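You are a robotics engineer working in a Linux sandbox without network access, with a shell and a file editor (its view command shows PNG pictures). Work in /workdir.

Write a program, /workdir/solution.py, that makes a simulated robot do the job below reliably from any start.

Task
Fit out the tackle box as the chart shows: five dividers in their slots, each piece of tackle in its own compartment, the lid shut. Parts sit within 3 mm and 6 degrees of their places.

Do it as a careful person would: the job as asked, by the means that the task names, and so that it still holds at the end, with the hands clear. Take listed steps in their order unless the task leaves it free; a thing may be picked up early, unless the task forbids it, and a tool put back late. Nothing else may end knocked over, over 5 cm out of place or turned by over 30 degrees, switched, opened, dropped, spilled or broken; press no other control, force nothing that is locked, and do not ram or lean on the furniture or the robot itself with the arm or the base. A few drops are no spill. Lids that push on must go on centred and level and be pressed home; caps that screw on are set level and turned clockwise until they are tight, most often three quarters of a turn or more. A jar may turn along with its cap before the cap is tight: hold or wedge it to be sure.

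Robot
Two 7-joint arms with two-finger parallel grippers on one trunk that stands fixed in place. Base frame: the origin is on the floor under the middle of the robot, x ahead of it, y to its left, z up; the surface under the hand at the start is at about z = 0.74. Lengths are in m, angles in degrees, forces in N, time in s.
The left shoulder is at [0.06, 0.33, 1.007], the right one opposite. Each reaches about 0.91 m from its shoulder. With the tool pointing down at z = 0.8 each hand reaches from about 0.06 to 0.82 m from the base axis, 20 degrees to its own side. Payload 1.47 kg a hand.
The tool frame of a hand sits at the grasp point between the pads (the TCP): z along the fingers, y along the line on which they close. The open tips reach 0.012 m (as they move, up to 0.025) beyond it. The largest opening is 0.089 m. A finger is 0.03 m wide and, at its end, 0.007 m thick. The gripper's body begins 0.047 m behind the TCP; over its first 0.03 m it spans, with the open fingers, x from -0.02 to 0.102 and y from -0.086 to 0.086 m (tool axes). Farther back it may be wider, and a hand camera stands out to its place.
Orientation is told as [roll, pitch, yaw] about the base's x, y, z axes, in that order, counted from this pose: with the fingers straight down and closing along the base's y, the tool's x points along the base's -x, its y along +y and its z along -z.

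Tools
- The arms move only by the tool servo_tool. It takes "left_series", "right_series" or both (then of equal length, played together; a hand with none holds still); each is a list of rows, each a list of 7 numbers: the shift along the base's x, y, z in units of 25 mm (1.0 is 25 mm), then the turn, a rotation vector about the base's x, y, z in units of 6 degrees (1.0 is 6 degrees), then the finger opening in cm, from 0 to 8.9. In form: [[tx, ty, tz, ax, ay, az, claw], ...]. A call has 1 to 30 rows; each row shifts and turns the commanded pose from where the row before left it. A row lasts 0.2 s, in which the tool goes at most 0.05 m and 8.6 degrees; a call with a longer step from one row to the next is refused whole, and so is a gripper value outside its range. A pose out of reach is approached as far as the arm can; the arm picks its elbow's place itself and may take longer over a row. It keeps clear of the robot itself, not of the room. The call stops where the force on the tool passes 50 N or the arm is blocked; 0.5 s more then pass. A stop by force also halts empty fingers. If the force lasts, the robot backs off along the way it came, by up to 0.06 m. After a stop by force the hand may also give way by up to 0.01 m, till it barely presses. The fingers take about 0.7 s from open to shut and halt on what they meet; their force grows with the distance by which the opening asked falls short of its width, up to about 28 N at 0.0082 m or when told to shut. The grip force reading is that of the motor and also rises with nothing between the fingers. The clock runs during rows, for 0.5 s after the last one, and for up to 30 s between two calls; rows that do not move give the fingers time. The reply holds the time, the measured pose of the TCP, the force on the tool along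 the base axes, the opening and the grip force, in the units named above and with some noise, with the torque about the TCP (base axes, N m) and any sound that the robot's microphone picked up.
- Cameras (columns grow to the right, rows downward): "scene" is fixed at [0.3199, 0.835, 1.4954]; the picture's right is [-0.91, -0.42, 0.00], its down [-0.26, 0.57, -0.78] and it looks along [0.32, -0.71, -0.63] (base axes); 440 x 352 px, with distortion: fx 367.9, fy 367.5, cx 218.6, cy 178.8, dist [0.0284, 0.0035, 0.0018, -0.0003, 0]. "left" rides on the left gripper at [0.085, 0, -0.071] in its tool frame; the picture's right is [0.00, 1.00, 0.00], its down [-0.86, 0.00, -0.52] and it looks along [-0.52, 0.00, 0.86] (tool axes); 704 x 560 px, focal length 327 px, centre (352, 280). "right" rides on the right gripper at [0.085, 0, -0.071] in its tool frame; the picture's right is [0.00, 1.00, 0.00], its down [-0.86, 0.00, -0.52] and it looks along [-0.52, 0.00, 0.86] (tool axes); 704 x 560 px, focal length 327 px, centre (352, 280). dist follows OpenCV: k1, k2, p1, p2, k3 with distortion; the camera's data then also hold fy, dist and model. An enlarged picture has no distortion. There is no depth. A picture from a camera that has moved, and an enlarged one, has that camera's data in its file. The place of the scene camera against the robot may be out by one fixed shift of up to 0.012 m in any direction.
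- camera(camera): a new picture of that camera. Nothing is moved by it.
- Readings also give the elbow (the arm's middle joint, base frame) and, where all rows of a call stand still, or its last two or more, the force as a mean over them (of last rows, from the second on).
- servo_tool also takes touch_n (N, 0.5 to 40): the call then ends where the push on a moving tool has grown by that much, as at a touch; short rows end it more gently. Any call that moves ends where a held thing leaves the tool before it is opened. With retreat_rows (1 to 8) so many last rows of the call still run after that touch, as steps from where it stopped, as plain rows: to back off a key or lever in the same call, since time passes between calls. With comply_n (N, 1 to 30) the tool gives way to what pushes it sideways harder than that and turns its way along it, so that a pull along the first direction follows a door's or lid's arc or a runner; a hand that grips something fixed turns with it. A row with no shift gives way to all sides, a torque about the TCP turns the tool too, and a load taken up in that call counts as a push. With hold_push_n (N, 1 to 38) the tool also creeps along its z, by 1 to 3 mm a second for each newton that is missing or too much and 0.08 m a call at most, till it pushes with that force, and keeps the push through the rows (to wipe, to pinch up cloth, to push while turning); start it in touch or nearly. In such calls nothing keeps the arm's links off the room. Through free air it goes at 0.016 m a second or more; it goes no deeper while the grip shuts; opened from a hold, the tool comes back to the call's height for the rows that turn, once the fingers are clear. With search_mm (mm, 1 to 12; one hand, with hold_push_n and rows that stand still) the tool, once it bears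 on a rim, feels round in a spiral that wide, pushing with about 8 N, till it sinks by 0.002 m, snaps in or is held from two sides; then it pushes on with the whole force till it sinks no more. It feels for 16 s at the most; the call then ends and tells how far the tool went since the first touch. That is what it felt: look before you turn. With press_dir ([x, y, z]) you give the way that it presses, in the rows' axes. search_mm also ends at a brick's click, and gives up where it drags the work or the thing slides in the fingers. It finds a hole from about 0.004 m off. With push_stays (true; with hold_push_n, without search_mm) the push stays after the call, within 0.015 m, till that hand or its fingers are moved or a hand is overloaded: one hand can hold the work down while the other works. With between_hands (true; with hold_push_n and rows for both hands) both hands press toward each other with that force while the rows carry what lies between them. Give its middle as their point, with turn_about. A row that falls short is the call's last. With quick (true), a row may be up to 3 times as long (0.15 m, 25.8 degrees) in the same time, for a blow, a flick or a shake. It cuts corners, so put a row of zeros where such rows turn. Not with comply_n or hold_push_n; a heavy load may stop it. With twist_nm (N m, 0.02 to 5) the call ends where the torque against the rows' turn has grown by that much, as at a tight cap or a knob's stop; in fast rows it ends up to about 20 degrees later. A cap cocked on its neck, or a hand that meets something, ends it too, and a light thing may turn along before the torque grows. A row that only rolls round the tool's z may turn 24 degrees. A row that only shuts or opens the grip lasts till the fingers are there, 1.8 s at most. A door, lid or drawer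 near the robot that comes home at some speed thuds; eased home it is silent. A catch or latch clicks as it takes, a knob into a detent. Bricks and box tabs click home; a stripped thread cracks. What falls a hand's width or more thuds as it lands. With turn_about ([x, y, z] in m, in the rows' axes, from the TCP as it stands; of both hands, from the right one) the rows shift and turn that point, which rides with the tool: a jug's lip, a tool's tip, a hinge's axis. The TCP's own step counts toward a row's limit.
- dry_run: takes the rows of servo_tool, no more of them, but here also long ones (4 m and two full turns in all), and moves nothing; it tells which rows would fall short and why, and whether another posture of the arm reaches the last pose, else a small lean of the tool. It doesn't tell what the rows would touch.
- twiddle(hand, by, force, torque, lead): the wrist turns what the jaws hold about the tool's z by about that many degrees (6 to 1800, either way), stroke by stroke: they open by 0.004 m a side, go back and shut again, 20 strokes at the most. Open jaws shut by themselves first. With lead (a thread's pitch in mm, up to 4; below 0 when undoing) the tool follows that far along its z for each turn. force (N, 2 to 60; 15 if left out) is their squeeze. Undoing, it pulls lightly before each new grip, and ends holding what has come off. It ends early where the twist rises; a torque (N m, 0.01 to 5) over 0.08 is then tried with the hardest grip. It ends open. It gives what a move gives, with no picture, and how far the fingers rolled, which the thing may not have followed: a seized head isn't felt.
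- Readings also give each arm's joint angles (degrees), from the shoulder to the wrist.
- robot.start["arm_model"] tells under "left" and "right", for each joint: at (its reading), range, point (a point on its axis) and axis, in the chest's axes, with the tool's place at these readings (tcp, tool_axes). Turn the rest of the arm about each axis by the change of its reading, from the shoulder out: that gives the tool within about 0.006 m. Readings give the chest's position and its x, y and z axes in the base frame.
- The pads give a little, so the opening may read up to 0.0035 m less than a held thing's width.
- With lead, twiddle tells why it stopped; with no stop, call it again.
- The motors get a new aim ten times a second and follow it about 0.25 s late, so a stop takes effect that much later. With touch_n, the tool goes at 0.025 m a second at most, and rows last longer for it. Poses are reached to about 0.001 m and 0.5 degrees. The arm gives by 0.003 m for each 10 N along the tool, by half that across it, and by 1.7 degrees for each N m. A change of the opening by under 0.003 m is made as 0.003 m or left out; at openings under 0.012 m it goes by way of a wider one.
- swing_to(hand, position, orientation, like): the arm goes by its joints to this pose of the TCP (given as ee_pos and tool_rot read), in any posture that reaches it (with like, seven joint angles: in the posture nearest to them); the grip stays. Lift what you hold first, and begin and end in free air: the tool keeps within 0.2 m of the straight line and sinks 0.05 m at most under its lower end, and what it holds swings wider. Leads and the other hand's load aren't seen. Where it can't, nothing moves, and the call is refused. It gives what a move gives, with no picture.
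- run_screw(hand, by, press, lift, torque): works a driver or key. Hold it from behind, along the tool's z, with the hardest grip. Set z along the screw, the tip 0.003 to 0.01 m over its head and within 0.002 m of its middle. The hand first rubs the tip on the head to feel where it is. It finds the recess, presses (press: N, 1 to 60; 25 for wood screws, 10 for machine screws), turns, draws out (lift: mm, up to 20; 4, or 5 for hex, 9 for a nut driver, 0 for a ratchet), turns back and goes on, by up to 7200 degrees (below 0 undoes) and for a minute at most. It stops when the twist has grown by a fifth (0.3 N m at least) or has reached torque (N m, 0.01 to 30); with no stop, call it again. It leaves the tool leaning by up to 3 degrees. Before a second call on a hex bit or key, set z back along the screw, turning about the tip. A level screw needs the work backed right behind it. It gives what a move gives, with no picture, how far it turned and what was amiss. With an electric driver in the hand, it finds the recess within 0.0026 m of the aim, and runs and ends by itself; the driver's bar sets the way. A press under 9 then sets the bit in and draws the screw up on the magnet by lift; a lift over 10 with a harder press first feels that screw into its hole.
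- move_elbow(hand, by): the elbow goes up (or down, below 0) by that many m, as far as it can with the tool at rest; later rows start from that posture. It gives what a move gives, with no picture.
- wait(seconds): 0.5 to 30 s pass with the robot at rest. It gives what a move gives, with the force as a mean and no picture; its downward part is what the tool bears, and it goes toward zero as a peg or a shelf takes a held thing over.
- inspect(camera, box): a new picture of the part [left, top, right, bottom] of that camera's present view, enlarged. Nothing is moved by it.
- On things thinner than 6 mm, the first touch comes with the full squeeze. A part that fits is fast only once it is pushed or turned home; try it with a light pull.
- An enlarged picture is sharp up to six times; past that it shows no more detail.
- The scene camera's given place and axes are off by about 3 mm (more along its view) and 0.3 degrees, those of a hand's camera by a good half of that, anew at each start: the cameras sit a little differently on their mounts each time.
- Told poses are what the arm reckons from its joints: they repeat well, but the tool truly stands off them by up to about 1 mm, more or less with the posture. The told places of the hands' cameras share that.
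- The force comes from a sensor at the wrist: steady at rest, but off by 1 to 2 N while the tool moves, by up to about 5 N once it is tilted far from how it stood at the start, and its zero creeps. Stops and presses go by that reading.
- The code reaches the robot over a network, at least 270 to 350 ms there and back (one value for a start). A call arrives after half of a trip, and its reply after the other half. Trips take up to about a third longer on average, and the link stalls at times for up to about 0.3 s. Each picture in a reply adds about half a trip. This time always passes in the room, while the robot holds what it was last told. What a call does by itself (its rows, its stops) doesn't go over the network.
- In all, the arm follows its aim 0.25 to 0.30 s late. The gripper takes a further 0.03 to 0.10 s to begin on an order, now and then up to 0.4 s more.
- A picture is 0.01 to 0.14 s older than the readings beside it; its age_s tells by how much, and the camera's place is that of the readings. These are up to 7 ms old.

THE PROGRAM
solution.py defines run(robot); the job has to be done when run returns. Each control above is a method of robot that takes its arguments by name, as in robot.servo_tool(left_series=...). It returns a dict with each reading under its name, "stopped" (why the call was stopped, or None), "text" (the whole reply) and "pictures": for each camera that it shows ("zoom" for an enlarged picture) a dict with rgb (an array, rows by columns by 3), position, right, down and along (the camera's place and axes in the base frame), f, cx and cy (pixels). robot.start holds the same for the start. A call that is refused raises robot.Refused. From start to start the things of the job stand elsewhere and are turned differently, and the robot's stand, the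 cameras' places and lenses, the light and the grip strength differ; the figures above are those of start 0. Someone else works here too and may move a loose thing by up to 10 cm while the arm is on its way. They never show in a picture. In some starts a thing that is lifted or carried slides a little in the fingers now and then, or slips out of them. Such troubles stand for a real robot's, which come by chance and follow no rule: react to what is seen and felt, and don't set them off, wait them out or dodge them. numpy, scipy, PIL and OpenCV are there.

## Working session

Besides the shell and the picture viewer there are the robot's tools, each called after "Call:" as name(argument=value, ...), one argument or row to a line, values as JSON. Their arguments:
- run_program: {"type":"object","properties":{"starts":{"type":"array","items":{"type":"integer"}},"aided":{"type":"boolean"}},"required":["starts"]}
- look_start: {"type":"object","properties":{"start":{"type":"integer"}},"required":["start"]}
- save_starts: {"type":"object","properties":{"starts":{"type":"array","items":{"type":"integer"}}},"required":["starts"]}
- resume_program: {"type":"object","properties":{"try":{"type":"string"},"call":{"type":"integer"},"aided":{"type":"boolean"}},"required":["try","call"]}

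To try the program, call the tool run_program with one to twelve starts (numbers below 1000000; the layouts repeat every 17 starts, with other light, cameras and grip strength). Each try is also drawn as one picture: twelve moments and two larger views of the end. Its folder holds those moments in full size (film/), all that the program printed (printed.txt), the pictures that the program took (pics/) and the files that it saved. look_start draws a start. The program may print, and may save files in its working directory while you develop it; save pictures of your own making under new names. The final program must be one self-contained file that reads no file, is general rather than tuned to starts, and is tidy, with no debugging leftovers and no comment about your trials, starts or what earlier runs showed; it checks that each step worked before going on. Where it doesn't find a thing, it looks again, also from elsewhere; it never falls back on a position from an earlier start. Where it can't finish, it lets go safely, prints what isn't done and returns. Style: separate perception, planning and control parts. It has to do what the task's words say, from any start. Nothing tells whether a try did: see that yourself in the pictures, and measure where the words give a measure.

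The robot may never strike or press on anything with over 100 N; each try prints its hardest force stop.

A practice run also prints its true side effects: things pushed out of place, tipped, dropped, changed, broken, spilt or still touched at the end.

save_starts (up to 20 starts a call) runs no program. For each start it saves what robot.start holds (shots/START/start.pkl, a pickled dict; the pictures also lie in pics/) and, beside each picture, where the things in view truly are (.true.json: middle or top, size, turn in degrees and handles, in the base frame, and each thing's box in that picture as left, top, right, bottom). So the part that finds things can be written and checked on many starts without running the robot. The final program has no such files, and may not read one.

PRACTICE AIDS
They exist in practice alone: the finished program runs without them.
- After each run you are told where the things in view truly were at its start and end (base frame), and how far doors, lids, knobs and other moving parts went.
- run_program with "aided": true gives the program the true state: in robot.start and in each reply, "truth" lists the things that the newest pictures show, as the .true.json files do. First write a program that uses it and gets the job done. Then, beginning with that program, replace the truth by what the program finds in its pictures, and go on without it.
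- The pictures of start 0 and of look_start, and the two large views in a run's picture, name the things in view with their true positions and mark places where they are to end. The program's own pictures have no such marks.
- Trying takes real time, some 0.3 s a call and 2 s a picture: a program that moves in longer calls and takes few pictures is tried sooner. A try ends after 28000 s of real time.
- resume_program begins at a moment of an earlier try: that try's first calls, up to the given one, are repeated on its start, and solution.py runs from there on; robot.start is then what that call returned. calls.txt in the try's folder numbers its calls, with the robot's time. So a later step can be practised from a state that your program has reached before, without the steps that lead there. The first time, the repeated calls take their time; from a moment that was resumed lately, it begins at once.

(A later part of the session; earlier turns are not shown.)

View /tmp/s0.png

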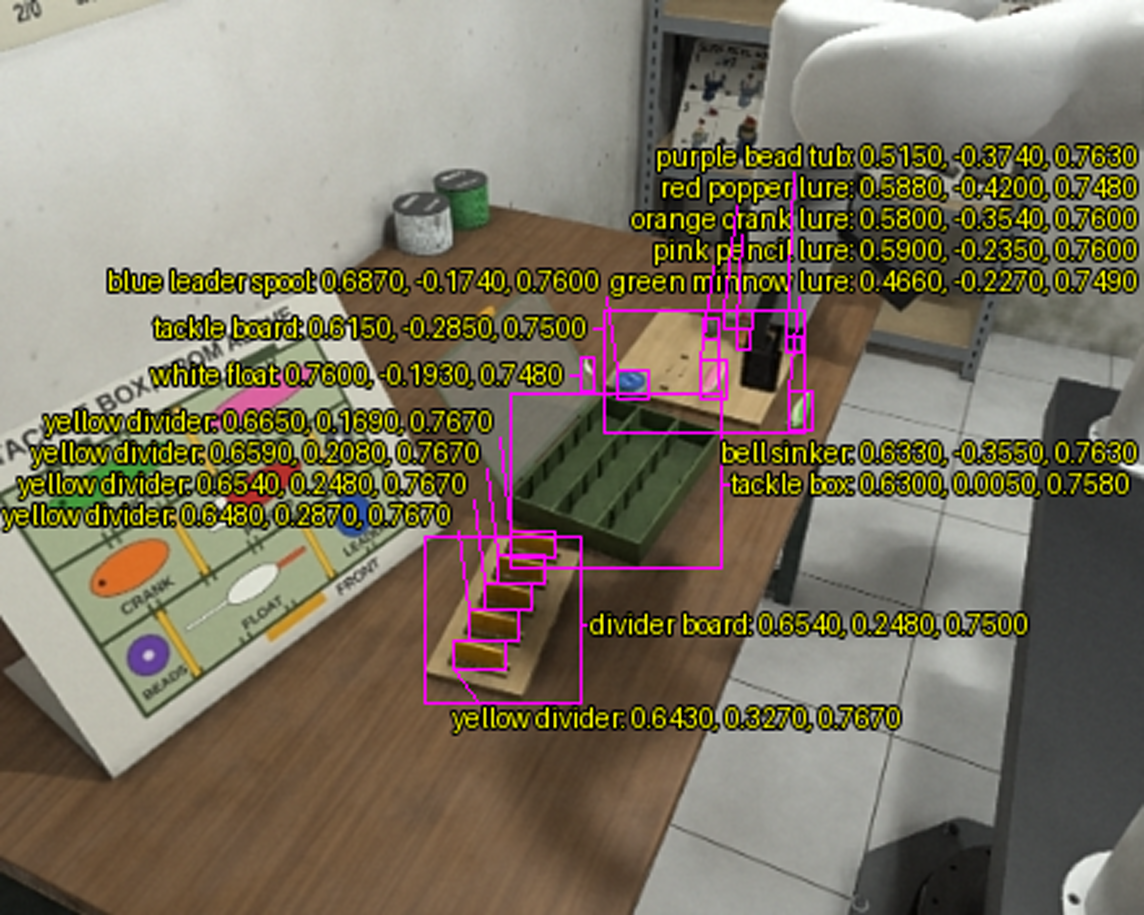

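```bash
cd /workdir && cat src/e_things.py
```

```text
# ---- Loose things ----------------------------------------------------------------------------------------------------

@dataclass(eq=False)
class Sighting:
    """Where a thing was seen, and how well its outline there matches the views (0 to 1; 0 for a mere guess)."""
    kind: Kind
    pose: Pose
    match: float = 0.0
    views: tuple = ()

    def adopt(self, other):
        self.pose, self.match, self.views = other.pose, other.match, other.views

    def distance(self, points):
        local = self.pose.local(points)
        return np.min([(local @ faces[:, :3].T + faces[:, 3]).max(-1) for faces in self.kind.faces], 0)


def outlines(view, kind, pose):
    """The convex outline of each of the thing's parts in the picture."""
    pixels = [view.project(pose.apply(part)) for part in kind.parts]
    return [part[cv2.convexHull(part.astype(np.float32), returnPoints=False)[:, 0]] for part in pixels]


def outline_distance(view, kind, pose, pixels):
    """How far, in mm, the pixels lie outside the thing's outline."""
    distances = []
    for corners in outlines(view, kind, pose):
        normals = (np.roll(corners, -1, 0) - corners) @ [[0, -1], [1, 0]]
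        normals /= np.linalg.norm(normals, axis=1, keepdims=True) + 1e-9
        distances.append((pixels @ normals.T - (corners * normals).sum(1)).max(1))
    return np.min(distances, 0) * 1000 * view.depth(pose.p) / view.focal


def drawn(view, kind, pose, margin=0.0):
    """The mask of the pixels that the thing, grown by a margin, would cover."""
    mask, width = np.zeros(view.val.shape, np.uint8), round(2 * margin * view.focal / max(view.depth(pose.p), 0.03))
    for corners in outlines(view, kind, pose):
        corners = np.round(np.clip(corners, -4000, 4000) * 8).astype(np.int32)
        cv2.fillConvexPoly(mask, corners, 1, shift=3)
        if width > 1:
            cv2.polylines(mask, [corners], True, 1, width, shift=3)
    return mask > 0


def disc(pixels):
    return cv2.getStructuringElement(cv2.MORPH_ELLIPSE, (2 * int(max(pixels, 1)) + 1,) * 2)


def silhouette(view, kind, pose, reach):
    """The mask of what shows of the thing within reach of where it is expected.

    That is its own colour, and whatever is joined to it and unlike the ground round about.
    """
    near = drawn(view, kind, pose, reach)
    own = near & view.own_colour(kind)
    mask = own.copy()
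    if kind.mottled and own.any() and not near.all():
        ring, ground = drawn(view, kind, pose, reach + 0.005) & ~near, np.zeros((TINTS, TINTS), np.float32)
        np.add.at(ground, tuple(view.tint[ring].T), 1)
        common = cv2.GaussianBlur(ground, (0, 0), 1) > 0.002 * ground.sum()
        mask[near] |= ndimage.distance_transform_edt(~common)[tuple(view.tint[near].T)] > 1.5
        mask[near] |= (view.sat[near] < 0.16) & (view.val[near] > 1.3 * np.percentile(view.val[ring], 80))
    size = view.focal / max(view.depth(pose.p), 0.03) / 1000
    mask = cv2.morphologyEx(cv2.medianBlur(mask.astype(np.uint8), 3), cv2.MORPH_CLOSE, disc(size))
    _, labels = cv2.connectedComponents(mask)
    votes = np.bincount(labels[own & drawn(view, kind, pose, reach / 2)], minlength=2)
    votes[0] = 0
    return np.isin(labels, np.flatnonzero(votes > 0.05 * votes.max()))


def border(view, kind, pose, reach, blocks):
    """Up to some 120 pixels on the true border of the thing's silhouette."""
    contours, _ = cv2.findContours(silhouette(view, kind, pose, reach).astype(np.uint8), cv2.RETR_EXTERNAL,
                                   cv2.CHAIN_APPROX_NONE)
    pixels = np.concatenate([np.zeros((0, 1, 2), int), *contours])[:, 0]
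    inner = cv2.erode(drawn(view, kind, pose, reach).astype(np.uint8), disc(1))
    pixels = pixels[inner[pixels[:, 1], pixels[:, 0]] > 0][::len(pixels) // 120 + 1].astype(float)
    return pixels[is_shown(view, kind, pose, pixels, blocks)]


def is_shown(view, kind, pose, pixels, blocks):
    """At which of the pixels nothing stands between the camera and the thing."""
    front = Block(pose, kind.half).grown(0.004).entry(view.camera.p, view.rays(pixels)) + 0.007
    return ~view.hidden(pixels, np.minimum(front, view.depth(pose.p) + min(kind.half[1:].max(), 0.01)), blocks)


def overlap(view, kind, pose, blocks):
    """The shares of the thing's outline that show its colours and its silhouette, and that should show it."""
    model, seen = drawn(view, kind, pose), silhouette(view, kind, pose, 0.008)
    white = np.zeros_like(model)
    if kind.form == "long" and seen.any():  # A dark back looks like shade, a white belly like the floor.
        level = np.median(view.val[seen])
        white = model & (view.sat < 0.16) & (view.val > max(0.9 * level, 0.45))
        seen |= white | (model & (view.val < 0.5 * level))
    if kind.form != "plate":
        seen = ndimage.binary_fill_holes(seen)
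    rows, columns = np.nonzero(model | seen)
    stride = len(rows) // 1500 + 1
    shown = is_shown(view, kind, pose, np.column_stack([columns, rows])[::stride].astype(float), blocks)
    at = rows[::stride][shown], columns[::stride][shown]
    whole = max(model.sum(), *(cv2.contourArea(corners.astype(np.float32)) for corners in outlines(view, kind, pose)))
    own = (model & view.own_colour(kind))[at].sum()
    return np.array([own + min(white[at].sum(), 2 * own), (model & seen)[at].sum(), shown.sum()]) * stride / (whole + 1)


def match(views, kind, pose, blocks=()):
    coloured, common, union = np.sum([overlap(view, kind, pose, blocks) for view in views], 0)
    return float(min(common, coloured / kind.coloured) / (union + 0.08))


def fit_thing(views, kind, guess, slack, blocks=(), reaches=(0.012, 0.004), axes=None):
    """The sighting near a guess whose outline fits the views.

    slack tells how far off the guess may be, in mm along and degrees about the axes (its own if none are given).
    """
    axes = guess.R if axes is None else axes

    def pose(v):
        return guess.turned(axes @ v[3:]).shifted(axes @ v[:3] / 1000)

    def misfit(v):
        off = np.concatenate([outline_distance(view, kind, pose(v), pixels) for view, pixels in zip(views, borders)])
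        return np.concatenate([soft * np.arcsinh(off / soft), 2 * v / slack])

    values, views = np.zeros(6), [view for view in views if view.faces(guess.p, kind.half.max())]
    for reach in reaches:
        borders, soft = [border(view, kind, pose(values), reach, blocks) for view in views], 125 * reach
        if sum(map(len, borders)) < 12:
            return Sighting(kind, guess)
        values = least_squares(lambda v: misfit(v - 100), values + 100, method="lm", diff_step=1e-4, xtol=1e-5,
                               ftol=1e-3, max_nfev=150).x - 100
    return Sighting(kind, pose(values), match(views, kind, pose(values), blocks), tuple(views))


LYING_SLACK = np.array([20, 20, 0.05, 0.1, 0.1, 20])


def slack_of(kind, views):
    """How far off a guess at a thing that lies about may be; one view alone tells little about its height."""
    slack = {"long": [20, 20, 4, 3, 10, 30], "round": [20, 20, 4, 12, 12, 5], "plate": [20, 20, 4, 10, 10, 30],
             "board": [50, 50, 0.1, 0.1, 0.1, 30]}[kind.form]
    return np.array(slack, float) * (1 if len(views) > 1 else np.array([1, 1, 0.1, 0.3, 0.3, 1]))


def postures(kind, middle, yaw):
    """The ways in which a thing may lie whose colour shows round a middle, stretched along a yaw."""
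    if kind.form == "long":
        return [level_pose(*middle, yaw + flip) @ Pose(np.array([-kind.mark, 0, 0])) for flip in (0, 180)]
    if kind.form == "round":
        tilts = [(way, 30 if kind is SPOOL else 90) for way in range(0, 360, 60)]
        tilts += [(way, 90) for way in range(0, 180, 45) if kind is SPOOL]
        return [Pose(middle)] + [Pose(middle, spin(way) @ turn([0, tilt, 0])) for way, tilt in tilts]
    return [level_pose(*middle, yaw), *(Pose(middle, spin(yaw + way) @ turn([90, 0, 0])) for way in (0, 90))]


def colour_patches(view, kind, blocks=()):
    """The middle, on the level at which things lie, and the yaw of each patch of the kind's colour and size."""
    own = cv2.morphologyEx(view.own_colour(kind).astype(np.uint8), cv2.MORPH_OPEN, np.ones((2, 2)))
    _, labels, stats, middles = cv2.connectedComponentsWithStats(cv2.morphologyEx(own, cv2.MORPH_CLOSE, disc(1)))
    level, found = BOARD_Z + 0.004, []
    for index in np.flatnonzero(stats[1:, cv2.CC_STAT_AREA] > 20) + 1:
        middle = view.on_level(middles[index], level)
        depth = view.depth(middle)
        share = stats[index, cv2.CC_STAT_AREA] * (depth / view.focal) ** 2 / (4 * np.prod(np.sort(kind.half)[1:]))
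        least = 0.025 if kind.form == "long" else 0.2 * kind.coloured
        if (least < share < 2 and (WORK_AREA[0] < middle[:2]).all() and (middle[:2] < WORK_AREA[1]).all()
                and not view.hidden(middles[index][None], depth, blocks)[0]):
            points = view.on_level(np.argwhere(labels == index)[:, ::-1], level)
            found.append((points.mean(0), heading(np.linalg.eigh(np.cov(points[:, :2].T))[1][:, 1]), share))
    return [patch[:2] for patch in sorted(found, key=lambda patch: abs(np.log(patch[2] / 0.7)))[:6]]


def label_votes(views, tub):
    """How much more the end of the tub toward its z looks like the one with the white label than the other does.

    A label is white from every side, unlike a base that mirrors a lamp.
    """
    votes = {-1: [], 1: []}
    for view, end in product(views, votes):
        spots = tub.apply(grid(*[np.linspace(-0.006, 0.006, 5)] * 2, [end * TUB.half[2]]))
        facing = end * tub.R[:, 2] @ unit(view.camera.p - spots[12])
        if facing > 0.15 and not view.hidden(view.project(spots), view.depth(spots)).all():
            votes[end].append(facing * (view.sample(view.sat < 0.18, spots).mean() - 0.3))
    return min(votes[1], default=0.0) - min(votes[-1], default=0.0)


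def eye_votes(views, kind, pose):
    """How much more the end of a lure toward its x looks like the one with the eye than the other does."""
    votes, (place, across, colour) = 0.0, kind.eye
    for view, end in product(views, (-1, 1)):
        spots = grid(end * place + np.linspace(-0.006, 0.006, 13), np.linspace(-across, across, 11), [0.0])
        spots = pose.apply(spots) + 0.005 * unit(view.camera.p - pose.p)
        ring = view.colour(*colour) & (view.val > 0.85 * np.median(view.sample(view.val, spots)))
        votes += end * view.sample(ring, spots).mean()
    return votes


def right_way_round(views, thing):
    """The sighting, turned end for end if its marks call for that where its outline doesn't tell."""
    if thing.kind is TUB and label_votes(views, thing.pose) < 0:
        return replace(thing, pose=thing.pose @ Pose(R=turn([180, 0, 0])))
    if thing.kind.eye and eye_votes(views, thing.kind, thing.pose) < -0.02:
        return replace(thing, pose=thing.pose @ Pose(R=spin(180)))
    return thing


def search_thing(views, kind, blocks=()):
    """The sightings, best first, that fit the patches of the kind's colour in the views."""
    sightings = []
    for view in views[::-1]:
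        for middle, yaw in colour_patches(view, kind, blocks):
            if any(sighting.match > 0.75 and drawn(view, kind, sighting.pose)[tuple(view.pixel(middle)[::-1])]
                   for sighting in sightings):
                continue
            guesses = postures(kind, middle, yaw)[:1 if kind.form == "round" else None]
            rough = [fit_thing([view], kind, guess, slack_of(kind, [view]), blocks, (0.012,)) for guess in guesses]
            fits = [fit_thing(views, kind, one.pose, slack_of(kind, views), blocks, (0.02, 0.008, 0.004))
                    for one in rough if one.match > 0.35]
            if fits and kind.form == "round" and fits[0].match > 0.5:
                tilted = [fit_thing(views, kind, guess, slack_of(kind, views), blocks, (0.006, 0.004))
                          for guess in postures(kind, fits[0].pose.p, yaw)[1:]]
                fits += [replace(one, match=one.match - 0.01) for one in tilted]
            sightings += [one for one in fits if kind is not FLOAT or one.pose.local(middle)[0] < kind.mark / 3]
    return sorted((right_way_round(views, sighting) for sighting in sightings), key=lambda sighting: -sighting.match)


def sight_again(views, thing, others, blocks):
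    """The best sighting in the views of a thing that is expected at a pose among other things, or None.

    A thing that was just set down most likely lies as it was left.
    """
    kind = thing.kind
    near = [fit_thing(views, kind, thing.pose, slack_of(kind, views), blocks)]
    if kind is DIVIDER:
        near.append(fit_thing(views, kind, flattened(kind, thing.pose), LYING_SLACK, blocks, (0.012, 0.004), np.eye(3)))
    near = max(near, key=lambda one: one.match)
    trust = 0.15 if thing.match == 0 and kind is not DIVIDER and near.pose.apart(thing.pose)[0] < 0.008 else 0.02
    found = [one for one in search_thing(views, kind, blocks)
             if one.pose.apart(thing.pose)[0] < 0.2 and not any(is_part_of(one, other) for other in others)]
    if kind is DIVIDER and near.match > 0.68:  # Others of its kind may stand near by.
        found = [one for one in found if one.pose.apart(near.pose)[0] < 0.02]
    best = max([near, *found], key=lambda one: one.match + trust * (one is near))
    if best.match + trust * (best is near) < 0.52:
        return None
    return right_way_round(views, best)


def flattened(kind, pose):
    """The pose turned the shortest way to one in which the thing can lie or stand on level ground."""
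    if kind.form == "long":
        return level_pose(*pose.p, pose.yaw) @ Pose(R=turn([0, kind.pitch, 0]))
    axes = pose.R.T[2 if kind.form == "round" else 0:]
    return pose.turned(swing(max([*axes, *-axes], key=lambda axis: axis[2]), UP))


def settle(views, thing, levels, blocks):
    """The sighting refined by knowing that a thing lies on one of the levels, and flat unless it looks otherwise."""
    kind, pose = thing.kind, thing.pose
    flat = flattened(kind, pose)
    if kind.form == "long":
        pose = level_pose(*pose.p, pose.yaw) @ Pose(R=turn([0, np.degrees(np.arcsin(-pose.R[2, 0])), 0]))
    tilt = flat.apart(pose)[1]
    if tilt < 35 and (kind is DIVIDER or len(levels) == 1):
        lying = max((fit_thing(views, kind, kind.resting(flat, level), LYING_SLACK, blocks, (0.007, 0.004), np.eye(3))
                     for level in levels), key=lambda one: one.match)
        if lying.match > thing.match - 0.04:
            return lying
    if tilt < (30 if kind is SINKER else 12 if kind.form == "round" else 4):
        pose = flat
    lowest = pose.apply(kind.points)[:, 2].min()
    level = min(levels, key=lambda z: abs(z + 0.001 - lowest))
    lying, gap = fit_lying(views, kind, kind.resting(pose, level), blocks), abs(level + 0.001 - lowest)
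    return lying if gap < 0.0045 or (gap < 0.01 and lying.match > thing.match - 0.08) else thing


def settle_spool(views, spool, rests, blocks):
    """The sighting of the spool in the best of the rests, as its outline tells little of its tilt; else None."""
    lying = max((fit_lying(views, SPOOL, rest, blocks) for rest in rests),
                key=lambda one: one.match - np.arccos(min(abs(one.pose.R[:, 2] @ spool.pose.R[:, 2]), 1)) / 5)
    return lying if lying.match > spool.match - 0.06 else None


def fit_lying(views, kind, pose, blocks):
    """The sighting near a pose whose height and tilt are known."""
    return fit_thing(views, kind, pose, LYING_SLACK, blocks, (0.004,), np.eye(3))


def edge_scores(view, kind, pose, others, blocks):
    """How well the thing's outline, moved from a pose to each of some others close by, parts light from dark."""
    contours, _ = cv2.findContours(drawn(view, kind, pose).astype(np.uint8), cv2.RETR_LIST, cv2.CHAIN_APPROX_NONE)
    pixels = np.concatenate([np.zeros((0, 1, 2)), *contours])[:, 0]
    normals = (np.roll(pixels, -3, 0) - np.roll(pixels, 3, 0)) @ [[0, 1], [-1, 0]]
    normals *= 0.001 * view.focal / view.depth(pose.p) / (np.linalg.norm(normals, axis=1, keepdims=True) + 1e-9)
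    pairs = np.array([pixels - normals, pixels + normals])[:, is_shown(view, kind, pose, pixels, blocks)]
    pairs = pose.local(view.on_level(pairs[:, ::2], pose.p[2]))
    points = np.array([other.apply(pairs) for other in others])
    light, own = view.sample(np.log(view.val + 0.05), points), view.sample(view.own_colour(kind), points)
    return (np.clip(light[:, 0] - light[:, 1], 0, 0.3) + 0.1 * (own[:, 0] - own[:, 1])).sum(1)


def eyelet_scores(view, kind, pose, others, blocks):
    """How well bright spots fit the eyelets at a lure's ends, when it is moved from a pose to each of some others."""
    ends = np.outer([kind.points[:, 0].min() - 0.001, kind.points[:, 0].max() + 0.001], [1, 0, 0])
    ends = ends[~view.hidden(view.project(pose.apply(ends)), view.depth(pose.apply(ends)) - 0.004, blocks)]
    size, light = 0.0013 * view.focal / view.depth(pose.p), np.log(view.rgb.min(2) + 0.05)
    spots = cv2.GaussianBlur(light, (0, 0), size) - cv2.GaussianBlur(light, (0, 0), 2 * size)
    return 30 * np.clip(view.sample(spots, np.array([other.apply(ends) for other in others])), 0, 0.3).sum(1)


def sharpened(views, thing, blocks):
    """The sighting of a piece of tackle in the box, refined by its edges, as colours bleed over the dark floor."""
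    if thing.kind in (DIVIDER, SINKER):
        return thing
    kind, pose, shifts = thing.kind, thing.pose, np.linspace(-0.004, 0.004, 17)
    measures = (edge_scores, eyelet_scores) if kind in LURES else (edge_scores,)
    if kind.form == "round":  # Only its top is lit.
        heights = kind.points @ pose.R[2]
        kind = replace(kind, parts=(kind.points[heights > heights.max() - 0.004],))
    moves = grid(shifts, shifts, [0.0], np.linspace(-5, 5, 11) if kind.form == "long" else [0.0])
    others = [pose.turned(UP * move[3]).shifted(move[:3]) for move in moves]
    scores = sum(measure(view, kind, pose, others, blocks) for measure, view in product(measures, views))
    best = moves[scores >= scores.max() - 0.05 * abs(scores.max())].mean(0)
    return replace(thing, pose=pose.turned(UP * best[3]).shifted(best[:3]))


def stand_tub(views, tub, blocks):
    """The sighting of the tub upright on the box's floor, if the views show its label and rim that way; else None."""
    circle, top = np.array([spin(angle)[:, 0] for angle in range(0, 360, 15)]), TUB.half[2] * UP

    def least_share(pose):
        label, rim = pose.p + top + 0.0088 * circle, pose.p + top + 0.012 * circle
        return min(min(view.sample(view.colour((0, 360), (0, 0.25), (0.25, 1)), label).mean(),
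                       view.sample(view.own_colour(TUB), rim).mean() + 0.25) for view in views)

    best = max((sharpened(views, replace(tub, pose=TUB.resting(Pose(point), FLOOR_Z)), blocks)
                for point in (tub.pose.p, tub.pose.apply(top))), key=lambda one: least_share(one.pose))
    return best if least_share(best.pose) > 0.7 else None


def sight_in_place(views, thing, blocks):
    """The sighting of a thing if the views show it about where it was seen before, else None."""
    kind = thing.kind
    now = fit_thing(views, kind, thing.pose, slack_of(kind, views[:1]), blocks, (0.007, 0.004))
    shift, angle = now.pose.apart(thing.pose)
    shows = now.match > (0.2 if kind is DIVIDER else min(0.45, 0.7 * thing.match))
    return now if shows and shift < 0.007 and (angle < 12 or kind.form == "round") else None


def sight_held(views, kind, expected, axes, blocks):
    """The sighting of a thing between fingers that close along the y of the axes, along which it can't slide.

    Tackle is partly hidden or shaded there; it counts as having slid only where the views leave no doubt, and never
    as having slid upward.
    """
    seen = fit_thing(views, kind, expected, np.array([8, 0.7, 8, 1.5, 10, 1.5]), blocks, (0.012, 0.005, 0.0025), axes)
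    unmoved = Sighting(kind, expected, match(views, kind, expected, blocks))
    shift, angle = seen.pose.apart(expected)
    plain = (seen.match > unmoved.match + 0.1 and seen.pose.p[2] < expected.p[2] + 0.002
             and (kind.form == "round" or shift > 0.0065 or angle > 8))
    return seen if seen.match > 0.5 and (plain or kind is DIVIDER) else unmoved


def is_gone(views, thing, blocks):
    """Whether the views show the place of an earlier sighting without the thing."""
    facing = [view for view in views if view.faces(thing.pose.p, 0.0)]
    coloured, _, shown = sum((overlap(view, thing.kind, thing.pose, blocks) for view in facing), np.zeros(3))
    return thing.match == 0 or (shown > 0.6 and coloured < 0.3 * thing.kind.coloured * shown)


def is_part_of(thing, other):
    """Whether a sighting merely shows a part of another, better seen thing."""
    inside = other.distance(thing.pose.apply(thing.kind.rough_skin)) < 0.003
    return other.kind is not thing.kind and other.match > thing.match - 0.05 and inside.mean() > 0.55


def distinct(things):
    """The sightings without those that repeat an earlier one."""
    return [thing for number, thing in enumerate(things)
            if all(thing.pose.apart(earlier.pose)[0] > 0.025 for earlier in things[:number])]


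def sight_racked(views, rack, place, blocks):
    """The sighting of a divider at a place in the rack. It may lean there; the fingers will set it upright."""
    blocks = [*blocks, *rack_blocks(rack)[1:],
              *(Block(other, DIVIDER.half) for other in rack_places(rack) if other.apart(place)[0] > RACK_PITCH / 2)]
    foot = Pose(np.array([0, 0, 0.004 - DIVIDER.half[2]]))
    guess = max((place @ foot @ Pose(R=turn([lean, 0, 0])) @ foot.inverse() for lean in (0, -10, 10)),
                key=lambda pose: match(views, DIVIDER, pose, blocks))
    seen = fit_thing(views, DIVIDER, guess, np.array([4, 1, 0.05, 3, 0.1, 0.5]), blocks, (0.006, 0.003))
    along, across, _ = place.local((seen.pose @ foot).p)
    return replace(seen, pose=place.shifted(along * place.R[:, 0]), match=seen.match * (abs(across) < 0.0035))


def is_seated(views, seat, blocks):
    """Whether the views show a divider's top edge just where it lies when the divider is right down in a seat."""
    edge, verdicts = seat.apply(grid(np.linspace(-0.018, 0.018, 9), [0.0], [DIVIDER.half[2]])), []
    for view in views:
        across = unit(cross(seat.R[:, 0], view.camera.p - edge[4]))
        across *= np.copysign(1, across[2])
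        shown = edge[~view.hidden(view.project(edge), view.depth(edge) - 0.004, blocks)]
        if len(shown) > 4:
            margin = 0.003 + DIVIDER.half[1] * abs(across @ seat.R[:, 1]) + 2 * view.depth(edge[4]) / view.focal
            on = view.sample(view.own_colour(DIVIDER) | view.colour(*SHINING_EDGE), shown - 0.001 * across[2] * across)
            beyond = view.sample(view.own_colour(DIVIDER), shown + margin * across)
            verdicts.append(on.mean() > 0.5 and beyond.mean() < 0.3)
    return bool(verdicts) and all(verdicts)


def lid_angle(views, box):
    """How far the lid stands open, by where all the views show its tab; None if they don't."""
    tab = grid(np.linspace(-TAB_END + 0.002, -LID_LENGTH - 0.002, 4), np.linspace(-0.017, 0.017, 9), [0.002])
    angles = np.arange(0, 131.0)
    points = np.concatenate([lid_frame(box, angle).apply(tab) for angle in angles])
    yellow = [np.maximum(view.sample(view.own_colour(DIVIDER), points),
                         0.15 * view.hidden(view.project(points), view.depth(points))) for view in views]
    score = np.reshape(yellow, (len(views), len(angles), -1)).mean(2).prod(0) ** (1 / len(views))
    peak = (score > score.max() - 0.05) & (np.abs(angles - angles[score.argmax()]) < 5)
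    return float(angles[peak].mean()) if score.max() > 0.35 else None


PLAN_CELL = 0.003


def plan_of(views, colour, z, blocks=()):
    """A plan of the level z over the work area: 1 where most of the views that show a place show that colour there."""
    axes = [np.arange(low, high, PLAN_CELL) for low, high in WORK_AREA.T]
    points = np.pad(grid(*axes), ((0, 0), (0, 1)), constant_values=z)
    votes = sum((view.sample(view.colour(*colour), points, 0.5) - 0.5) * (view.depth(points) > 0.05)
                * ~view.hidden(view.project(points), view.depth(points), blocks) for view in views)
    return (votes > 0.1).reshape(len(axes[0]), -1).astype(np.uint8)


def bare_table(views):
    """A plan that tells how far round each place the views show nothing but the table's top."""
    plan = cv2.morphologyEx(plan_of(views, TABLE_WOOD, TABLE_Z), cv2.MORPH_CLOSE, disc(1))
    return ndimage.distance_transform_edt(np.pad(plan, 1))[1:-1, 1:-1] * PLAN_CELL


def find_board(views, kind, known, blocks):
    """The pose of a board of light wood: the known one, if any, unless the views clearly show another."""
    plan, cell = plan_of(views, LIGHT_WOOD, BOARD_Z, blocks), PLAN_CELL
    plan = cv2.morphologyEx(cv2.morphologyEx(plan, cv2.MORPH_CLOSE, disc(1)), cv2.MORPH_OPEN, disc(3))
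    sightings = []
    for contour in cv2.findContours(plan, cv2.RETR_EXTERNAL, cv2.CHAIN_APPROX_NONE)[0]:
        if 0.4 < cv2.contourArea(contour) * cell ** 2 / (4 * kind.half[0] * kind.half[1]) < 1.7:
            middle, _, yaw = cv2.minAreaRect((contour[:, 0, ::-1] * cell + WORK_AREA[0]).astype(np.float32))
            sightings += [fit_thing(views, kind, level_pose(*middle, BOARD_Z - kind.half[2], wrap(yaw + way, 180)),
                                    slack_of(kind, views), blocks, (0.03, 0.012, 0.004)) for way in (0, 90)]
    best, least = max(sightings, key=lambda sighting: sighting.match, default=None), 0.6
    if best and known is not None and best.pose.apart(known)[0] > 0.01:
        facing = [view for view in views if view.faces(known.p, kind.half.max())]
        least = max(least, match(facing, kind, known, blocks) + 0.1 if facing else 0.0)
    return best.pose if best and best.match > least else known


def follow_board(views, kind, pose, blocks):
    """The pose of a board that was seen before, refined if the views show it there."""
    if pose is None or not any(view.faces(pose.p, 0.0) for view in views):
        return pose
    seen = fit_thing(views, kind, pose, np.array([5, 5, 0.1, 0.1, 0.1, 3]), blocks)
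    return seen.pose if seen.match > 0.78 else pose
```

```bash
cd /workdir && cat src/c_view.py src/l_moves.py; grep -n "^def \|^class " src/d_box.py src/f_chart.py; cat dev/util.py | head -60; cat dev/resume.py dev/mkres.py
```

```text
# ======================================================================================================================
# Perception
# ======================================================================================================================

TINTS = 80


def white_point(picture):
    """A camera's colour cast, from the grey floor that shows beside the warmer wood in a picture's upper half."""
    rgb = np.asarray(picture["rgb"], np.float32) / 255
    rgb = cv2.GaussianBlur(rgb[:len(rgb) // 2], (0, 0), 1.5).reshape(-1, 3)
    rgb = rgb[(rgb.min(1) > 0.08) & (rgb.max(1) < 0.95)]
    if len(rgb) < 500:
        return np.ones(3, np.float32)
    coolness = np.log(rgb[:, 2] / rgb[:, 0])
    white = np.median(rgb[coolness > np.percentile(coolness, 90) - 0.15], 0)
    return white / white.mean()


class View:
    """A hand camera's picture with the camera's pose, corrected for its colour cast and the error of its mount."""

    def __init__(self, picture, side, mount_error, white, hands):
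        axes = np.column_stack([picture["right"], picture["down"], picture["along"]])
        self.told = Pose(np.array(picture["position"], float), Rotation.from_matrix(axes).as_matrix())
        self.camera = self.told @ mount_error
        self.focal = float(picture["f"])
        self.centre = np.array([picture["cx"], picture["cy"]], float) - 0.5
        self.rgb = np.minimum(np.asarray(picture["rgb"], np.float32) / 255 / white, 1 / white.max())
        self.hue, self.sat, self.val = cv2.split(cv2.cvtColor(cv2.GaussianBlur(self.rgb, (0, 0), 0.8),
                                                              cv2.COLOR_RGB2HSV))
        self.side, self.hands, self._masks = side, list(hands), {}

    @cached_property
    def tint(self):
        """Each pixel's colour, apart from its brightness, as two indices below TINTS."""
        level = np.log(cv2.GaussianBlur(self.rgb, (0, 0), 0.8) + 0.04)
        return np.clip((level[..., [0, 2]] - level[..., [1]]) / 0.03 + TINTS / 2, 0, TINTS - 1).astype(np.uint8)

    def project(self, points):
        local = self.camera.local(points)
        return local[..., :2] / np.maximum(local[..., 2:], 1e-3) * self.focal + self.centre

    def rays(self, pixels):
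        flat = (np.asarray(pixels, float) - self.centre) / self.focal
        return np.concatenate([flat, np.ones_like(flat[..., :1])], -1) @ self.camera.R.T

    def on_level(self, pixels, z):
        rays = self.rays(pixels)
        return self.camera.p + rays * (z - self.camera.p[2]) / np.minimum(rays[..., 2:], -1e-3)

    def sample(self, image, points, outside=0.0):
        """The image's values where the points appear."""
        pixels = self.project(points)
        return ndimage.map_coordinates(np.asarray(image, np.float32), [pixels[..., 1], pixels[..., 0]], order=1,
                                       cval=outside)

    def hidden(self, pixels, depth, blocks=()):
        """Which pixels lie outside the picture, or show a hand or one of the blocks nearer than the depth."""
        rays, size = self.rays(pixels), np.array(self.val.shape[::-1])
        result = ((pixels < 2) | (pixels > size - 3)).any(-1)
        for block in [*self.hands, *blocks]:
            result |= block.grown(0.0015).entry(self.camera.p, rays) < depth
        return result

    def pixel(self, point):
        return np.clip(np.round(self.project(point)), 0, np.array(self.val.shape[::-1]) - 1).astype(int)

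    def faces(self, point, radius):
        """Whether a ball round the point comes into the picture."""
        depth, outside = self.depth(point), np.linalg.norm(self.project(point) - self.pixel(point))
        return depth > 0.04 and outside < 1 + radius * self.focal / depth

    def depth(self, point):
        return self.camera.local(point)[..., 2]

    def colour(self, hue, sat=(0, 1), val=(0, 1)):
        """The mask of pixels within the given ranges."""
        if (hue, sat, val) not in self._masks:
            self._masks[hue, sat, val] = (((self.hue - hue[0]) % 360 <= hue[1] - hue[0]) & (self.sat >= sat[0])
                                          & (self.sat <= sat[1]) & (self.val >= val[0])
                                          & (np.minimum(self.val, 1) <= val[1]))
        return self._masks[hue, sat, val]

    def own_colour(self, kind):
        return reduce(np.logical_or, (self.colour(*shade) for shade in kind.shades), self.colour(*kind.colour))


def is_alike(tool, other):
    shift, angle = tool.apart(other)
    return shift < 0.012 and angle < 12


def hover_pose(tool, load, height):
    """The tool pose raised until both its fingers and its load are that high over the rim."""
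    lowest = min(load.points(tool)[:, 2].min(), finger_points(tool, load.width)[:, 2].min())
    return tool.raised(max(RIM_Z + height - lowest, 0.002))


def straight_entry(release, load):
    """Tool poses that lower a piece of tackle. Once the fingers are inside, they give up the margin at their side."""
    length = np.linalg.norm(release.shift)
    back = release.shift * min(length, 0.0012) / max(length, 1e-6)
    return [hover_pose(release.tool, load, 0.004), release.tool.raised(0.004), release.tool.shifted(-back)]


def tilted_entry(seated, load, box):
    """Tool poses that lead a divider into its slot.

    It fits its lane too closely to go straight in. One corner dips in first, well clear of the front wall, and is
    brought up against that wall; then the divider is turned upright and goes down.
    """
    divider, back, hinge = seated @ load.pose, box.R[:, 0], box.R[:, 1]
    corner = divider.p - DIVIDER.half[0] * back - DIVIDER.half[2] * UP

    def pose(inward, height, tilt):
        return seated.turned_about(corner, -tilt * hinge).shifted(inward * back + (box.p[2] + height - corner[2]) * UP)

    stages = [pose(0.0018, 0.005, 8), pose(0.0018, -0.003, 8), pose(-0.0009, -0.0035, 8), pose(-0.0012, -0.004, 0),
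              pose(-0.0005, -0.009, 0)]
    return [stage for stage in stages for _ in range(2)] + [seated.shifted(-0.0005 * back)]


def slide_between(start, end, count=5):
    """Poses that lead from one pose to another by a straight shift and a steady turn."""
    angle = turn_vector(end.R @ start.R.T)
    return [start.turned(angle * part).shifted((end.p - start.p) * part) for part in np.linspace(0, 1, count)]


def crest_of(thing):
    """The middle of a thing's top."""
    points = thing.pose.apply(thing.kind.points)
    top = points[:, 2].max()
    return np.array([*points[points[:, 2] > top - 0.001, :2].mean(0), top])


def open_places(reach, thing, scene):
    """Costs and poses near by to which a thing can be drawn; those in which it can be gripped are the cheap ones.

    A long thing rolls when it is drawn sideways, so it is rather turned or drawn nearly along its length.
    """
    kind, pose, box = thing.kind, thing.pose, scene.box
    near, is_long = nearby(scene.obstacles(thing), pose.p, 0.3), kind.form == "long"
    ways = (20, -20, 160, -160, 0, 180, 90, -90) if is_long else range(0, 360, 45)
    goals = [(150 * length + 8 * (is_long and abs(way) == 90), pose.shifted(length * spin(pose.yaw + way)[:, 0]))
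             for way, length in product(ways, (0.012, 0.025, 0.04))]
    if scene.is_over_box(pose.p):
        aligned = pose.turned(UP * wrap(box.yaw + 90 - pose.yaw, 180)) if is_long else pose
        inward = -wrap(box.local(pose.p)[0], LANE_PITCH)
        goals += [(150 * abs(along), aligned.shifted(box.R @ [inward, along, 0]))
                  for along in (0, -0.005, 0.005, -0.012, 0.012)]
    else:
        goals = [goal for goal in goals if scene.room(np.array([2 * goal[1].p - pose.p]))[0] > 0.01]
        goals += [(abs(angle) / 15, pose.turned_about(crest_of(thing), UP * angle))
                  for angle in (-18, 18, -35, 35) if is_long]
    heights = pose.apply(kind.rough_skin)[:, 2]
    upper = kind.rough_skin[heights > heights.min() + 0.002]
    margin = min(clearance(pose.apply(upper), near), 0) - 0.001
    good = 0
    for cost, goal in sorted(goals, key=lambda goal: goal[0]):
        if good < 6 and (goal.apart(pose)[0] > 0.003 or goal.apart(pose)[1] > 5) and all(
                is_clear(step.apply(upper), near, margin) for step in slide_between(pose, goal)):
            ease = next(plan_grasps(reach, Sighting(kind, goal), near), None)
            good += ease is not None
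            yield min(cost + ease[0], 24) if ease else 32 - cost, goal


def plan_drags(reach, thing, goals, obstacles):
    """The ways, best first, to draw a thing to one of the goals with the shut fingers pressed on its top.

    Each is the goal and the tool's poses on the way.
    """
    crest, near, presses = crest_of(thing), nearby(obstacles, thing.pose.p, 0.3), []
    is_long = thing.kind.form == "long"
    for yaw, pitch, roll in product(range(0, 360, 45), (0, -15, 15, -30, 30), (0, -15, 15)):
        tool = tool_pose(crest, yaw + is_long * thing.pose.yaw, pitch, roll)
        tips = finger_points(tool, 0.0)
        tool = tool.shifted(crest - tips[tips[:, 2] < tips[:, 2].min() + 0.0005].mean(0))
        askew = 2 * abs(np.sin(np.radians(yaw))) + 20 * is_long * abs(tool.R[:, 2] @ thing.pose.R[:, 1])
        cost = reach.strain(tool.raised(0.02)) + 2 * lean_cost(tool.R[2, 2]) + askew
        presses += [(cost + 300 * abs(aside), tool.shifted(aside * tool.R[:, 0]))
                    for aside in ((0,) if pitch else (0, -0.005, 0.005, -0.01, 0.01))]

    def work_out(tool, goal):
        way = [step @ thing.pose.inverse() @ tool for step in slide_between(thing.pose, goal)]
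        if all(is_clear(finger_points(pose, 0.0), near, 0.0005) and is_clear(body_points(pose, 0.0), near, 0.006)
               for pose in [*way, tool.raised(0.012), tool.raised(0.03)]):
            return 0.0, (goal, way)
        return None

    options = [(press[0] + cost, press[1], goal) for press, (cost, goal) in product(presses, goals)]
    return (result for _, result in in_order(options, work_out))


def plan_box_draw(reach, box):
    """Tool poses for shut fingers that hook behind the box's front wall and draw it near; none if it is near enough."""
    excess = np.linalg.norm((box.p - reach.shoulder)[:2]) - BOX_REACH
    if excess < 0:
        return []
    hook = tool_pose(box.apply([lane_x(0), 0, tip_reach(0.0) - 0.009]), box.yaw - 90 * reach.sign)
    return [hook, hook.shifted(-(0.016 + min(excess + 0.025, 0.07)) * box.R[:, 0])]


def fork_pose(box, angle, lean, side_lean, yaw, gap, offset):
    """The tool pose with the lid's tab between the fingers, offset from their middle toward the far finger.

    The fingers close across the hinge. They lean forward, toward the box, and sideways about their closing line. The
    more squarely they point at the lid, the farther they have to reach past the tab to get behind it.
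    """
    axes = box.R @ turn([0, -lean, 0]) @ turn([side_lean, 0, 0]) @ spin(yaw) @ FINGERS_DOWN
    far, forward = box.R @ turn([0, -lean, 0]) @ [1, 0, 0], box.R @ turn([0, -lean, 0]) @ -UP
    tips = np.array([[side * 0.015, 0, tip_reach(gap)] for side in (-1, 1)]) @ axes.T
    leading = tips[np.argmax(tips @ forward)] * min(abs(side_lean) / 20, 0.6) + tips.mean(0) * max(
        1 - abs(side_lean) / 20, 0.4)
    depth = np.interp(angle, (15, 60), (0.009, 0.013)) + np.interp(angle + lean, (130, 145, 155), (0, 0.005, 0.012))
    depth -= ((tips - leading) @ forward).max()
    tab = lid_frame(box, angle).apply([-TAB_END, 0, 0.0015])
    return Pose(tab + depth * forward - offset * far - leading, axes)


def plan_lid_ways(reach, box, angle):
    """Costs and lists of (tool pose, opening) that lead the lid from an angle to shut.

    The far finger draws the lid past the upright; from there on it rests on the near finger.
    """
    angles = [angle, *np.arange(angle, 12, -2.5), *np.arange(12, -2.5, -1.5)]
    for first, last, side, yaw in product((10, 20, 30), (55, 42), (0, 15, 30), (-90, 90)):
        way = []
        for number, now in enumerate(angles):
            lean = np.interp(now, (10, 80, 110), (last, max(first - 10, 15), first))
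            gap = np.interp(now, (88, 118), (0.018, 0.085 if first > 15 else 0.06))
            offset = np.interp(now, (66, 76), (-1, 1)) * (gap / 2 - 0.003) - (0.01 if number == 0 else 0)
            way.append((fork_pose(box, now, lean, -side * reach.sign, yaw, gap, offset), gap))
        if hand_clearance(*way[0], lid_blocks(box, angle)) > 0.003:
            strain = max(reach.strain(pose) for pose, _ in way[::5])
            if strain < np.inf:
                yield strain + (first / 10) ** 2 + side / 6 + (55 - last) / 6, way
src/d_box.py:4:def rim_stations():
src/d_box.py:16:def box_green(view):
src/d_box.py:20:def rim_brightness(view):
src/d_box.py:25:def search_box(view, middle, reach, yaws, cell=0.0015):
src/d_box.py:47:def measure_rim(view, box, reach):
src/d_box.py:63:def rim_misfit(view, box, good, pixels):
src/d_box.py:68:def outline_agrees(view, box):
src/d_box.py:85:def fit_box(view, guess):
src/d_box.py:105:def find_box(view):
src/d_box.py:118:def follow_box(view, last):
src/d_box.py:124:def rims_agree(views, box):
src/d_box.py:128:def calibrate_mount(views, boxes):
src/f_chart.py:8:class Compartment:
src/f_chart.py:30:class Chart:
src/f_chart.py:37:def drawing_corners(view):
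src/f_chart.py:48:def sharpen_corners(corners, contour):
src/f_chart.py:59:def read_drawing(view, corners):
src/f_chart.py:111:def chart_block(view, corners):
src/f_chart.py:120:def read_chart(view):

import pickle
def T(rig,name):
    return [t for t in rig.readings['truth'] if name in t['name']]
def show(h,tag=''):
    r=h.rig.readings
    print(tag,h.side[0],r[h.side+'_ee_pos'],r[h.side+'_tool_rot'],'F',r[h.side+'_ft_force'],'gap',h.gap,r[h.side+'_grip_force'],'j7',r[h.side+'_joint angles'][6],[l[:90] for l in r['text'].split('\n') if not l.startswith(('left','right','chest','t:'))] or '')
def calib(H,box):
    views=[]
    for yaw,pitch in ((0,0),(60,10),(130,0)):
        H.move(tool_pose(box.apply([-0.04,0.04*H.sign,0.17]),yaw*H.sign,pitch))
        views.append(H.look())
    H.mount_error,box=calibrate_mount(views,[fit_box(v,search_box(v,box.p,0.015,[box.yaw])) for v in views])
    print('cal',H.mount_error.p.round(4),turn_vector(H.mount_error.R).round(2),box.p.round(4),round(box.yaw,2))
    return box
def keep(name,v,**k):
    pickle.dump(dict(pic=dict(rgb=(v.rgb*255).round().astype(np.uint8),position=v.camera.p,right=v.camera.R[:,0],down=v.camera.R[:,1],along=v.camera.R[:,2],f=v.focal,cx=v.centre[0]+.5,cy=v.centre[1]+.5),tool=(v.tool.p,v.tool.R),gap=v.gap,**k),open(name+'.pkl','wb'))
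def _restore(job,path,errs):
    d=_pk.load(open(path,'rb')); KN={k.name:k for k in (*TACKLE,DIVIDER)}
    sc=job.scene; sc.box=Pose(*d['box']); sc.seated=set(d['seated']); sc.things=[Sighting(KN[n],Pose(p,R),m) for n,p,R,m in d['things']]
    sc.board=Pose(*d['board']) if d.get('board') else None; sc.rack=Pose(*d['rack']) if d.get('rack') else None
import sys,pickle,glob,re,numpy as np
run,n=sys.argv[1],int(sys.argv[2]); D='/workdir/runs/%s/'%run
d=pickle.load(open(D+'v%03d.pkl'%n,'rb')); W={}
for f in sorted(glob.glob(D+'v0[0-6]?.pkl')):
    e=pickle.load(open(f,'rb')); W[e['side']]=e['white'].tolist()
P=lambda p,R:'Pose(np.array(%s),np.array(%s))'%(np.round(p,5).tolist(),np.round(R,7).tolist())
print('def _restore(job):\n    sc=job.scene; KN={k.name:k for k in (*TACKLE,DIVIDER)}')
for l in open(D+'log.txt'):
    m=re.search(r'cal (\w+) \[(.*?)\] \[(.*?)\]',l)
    if m: print('    job.rig.%s.mount_error=Pose(np.array(%s),turn(%s)); job.rig.%s.white=np.array(%s,np.float32)'%(m[1],[float(x) for x in m[2].split()],[float(x) for x in m[3].split()],m[1],W[m[1]]))
    m=re.search(r'chart (\[.*?\]) (\[.*\])',l)
    if m: print('    sc.chart=Chart(%s,{k:Compartment(*c) for k,c in zip(TACKLE,%s)},Block(Pose(np.array([3.,0,0])),np.ones(3)*.1))'%(m[1],'CELLS_'))
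sys.path.insert(0,'/workdir/dev')
from t_plan import CELLS
from lib import TACKLE
print('    sc.box=%s; sc.board=%s; sc.rack=%s; sc.seated=%s'%(P(*d['box']),P(*d['board']),P(*d['rack']),d['seated']))
print('    sc.things=[%s]'%','.join('Sighting(KN[%r],%s,%.2f)'%(a,P(p,R),m) for a,p,R,m in d['things']))
print('CELLS_=%s'%[tuple(CELLS[k]) for k in TACKLE])
```

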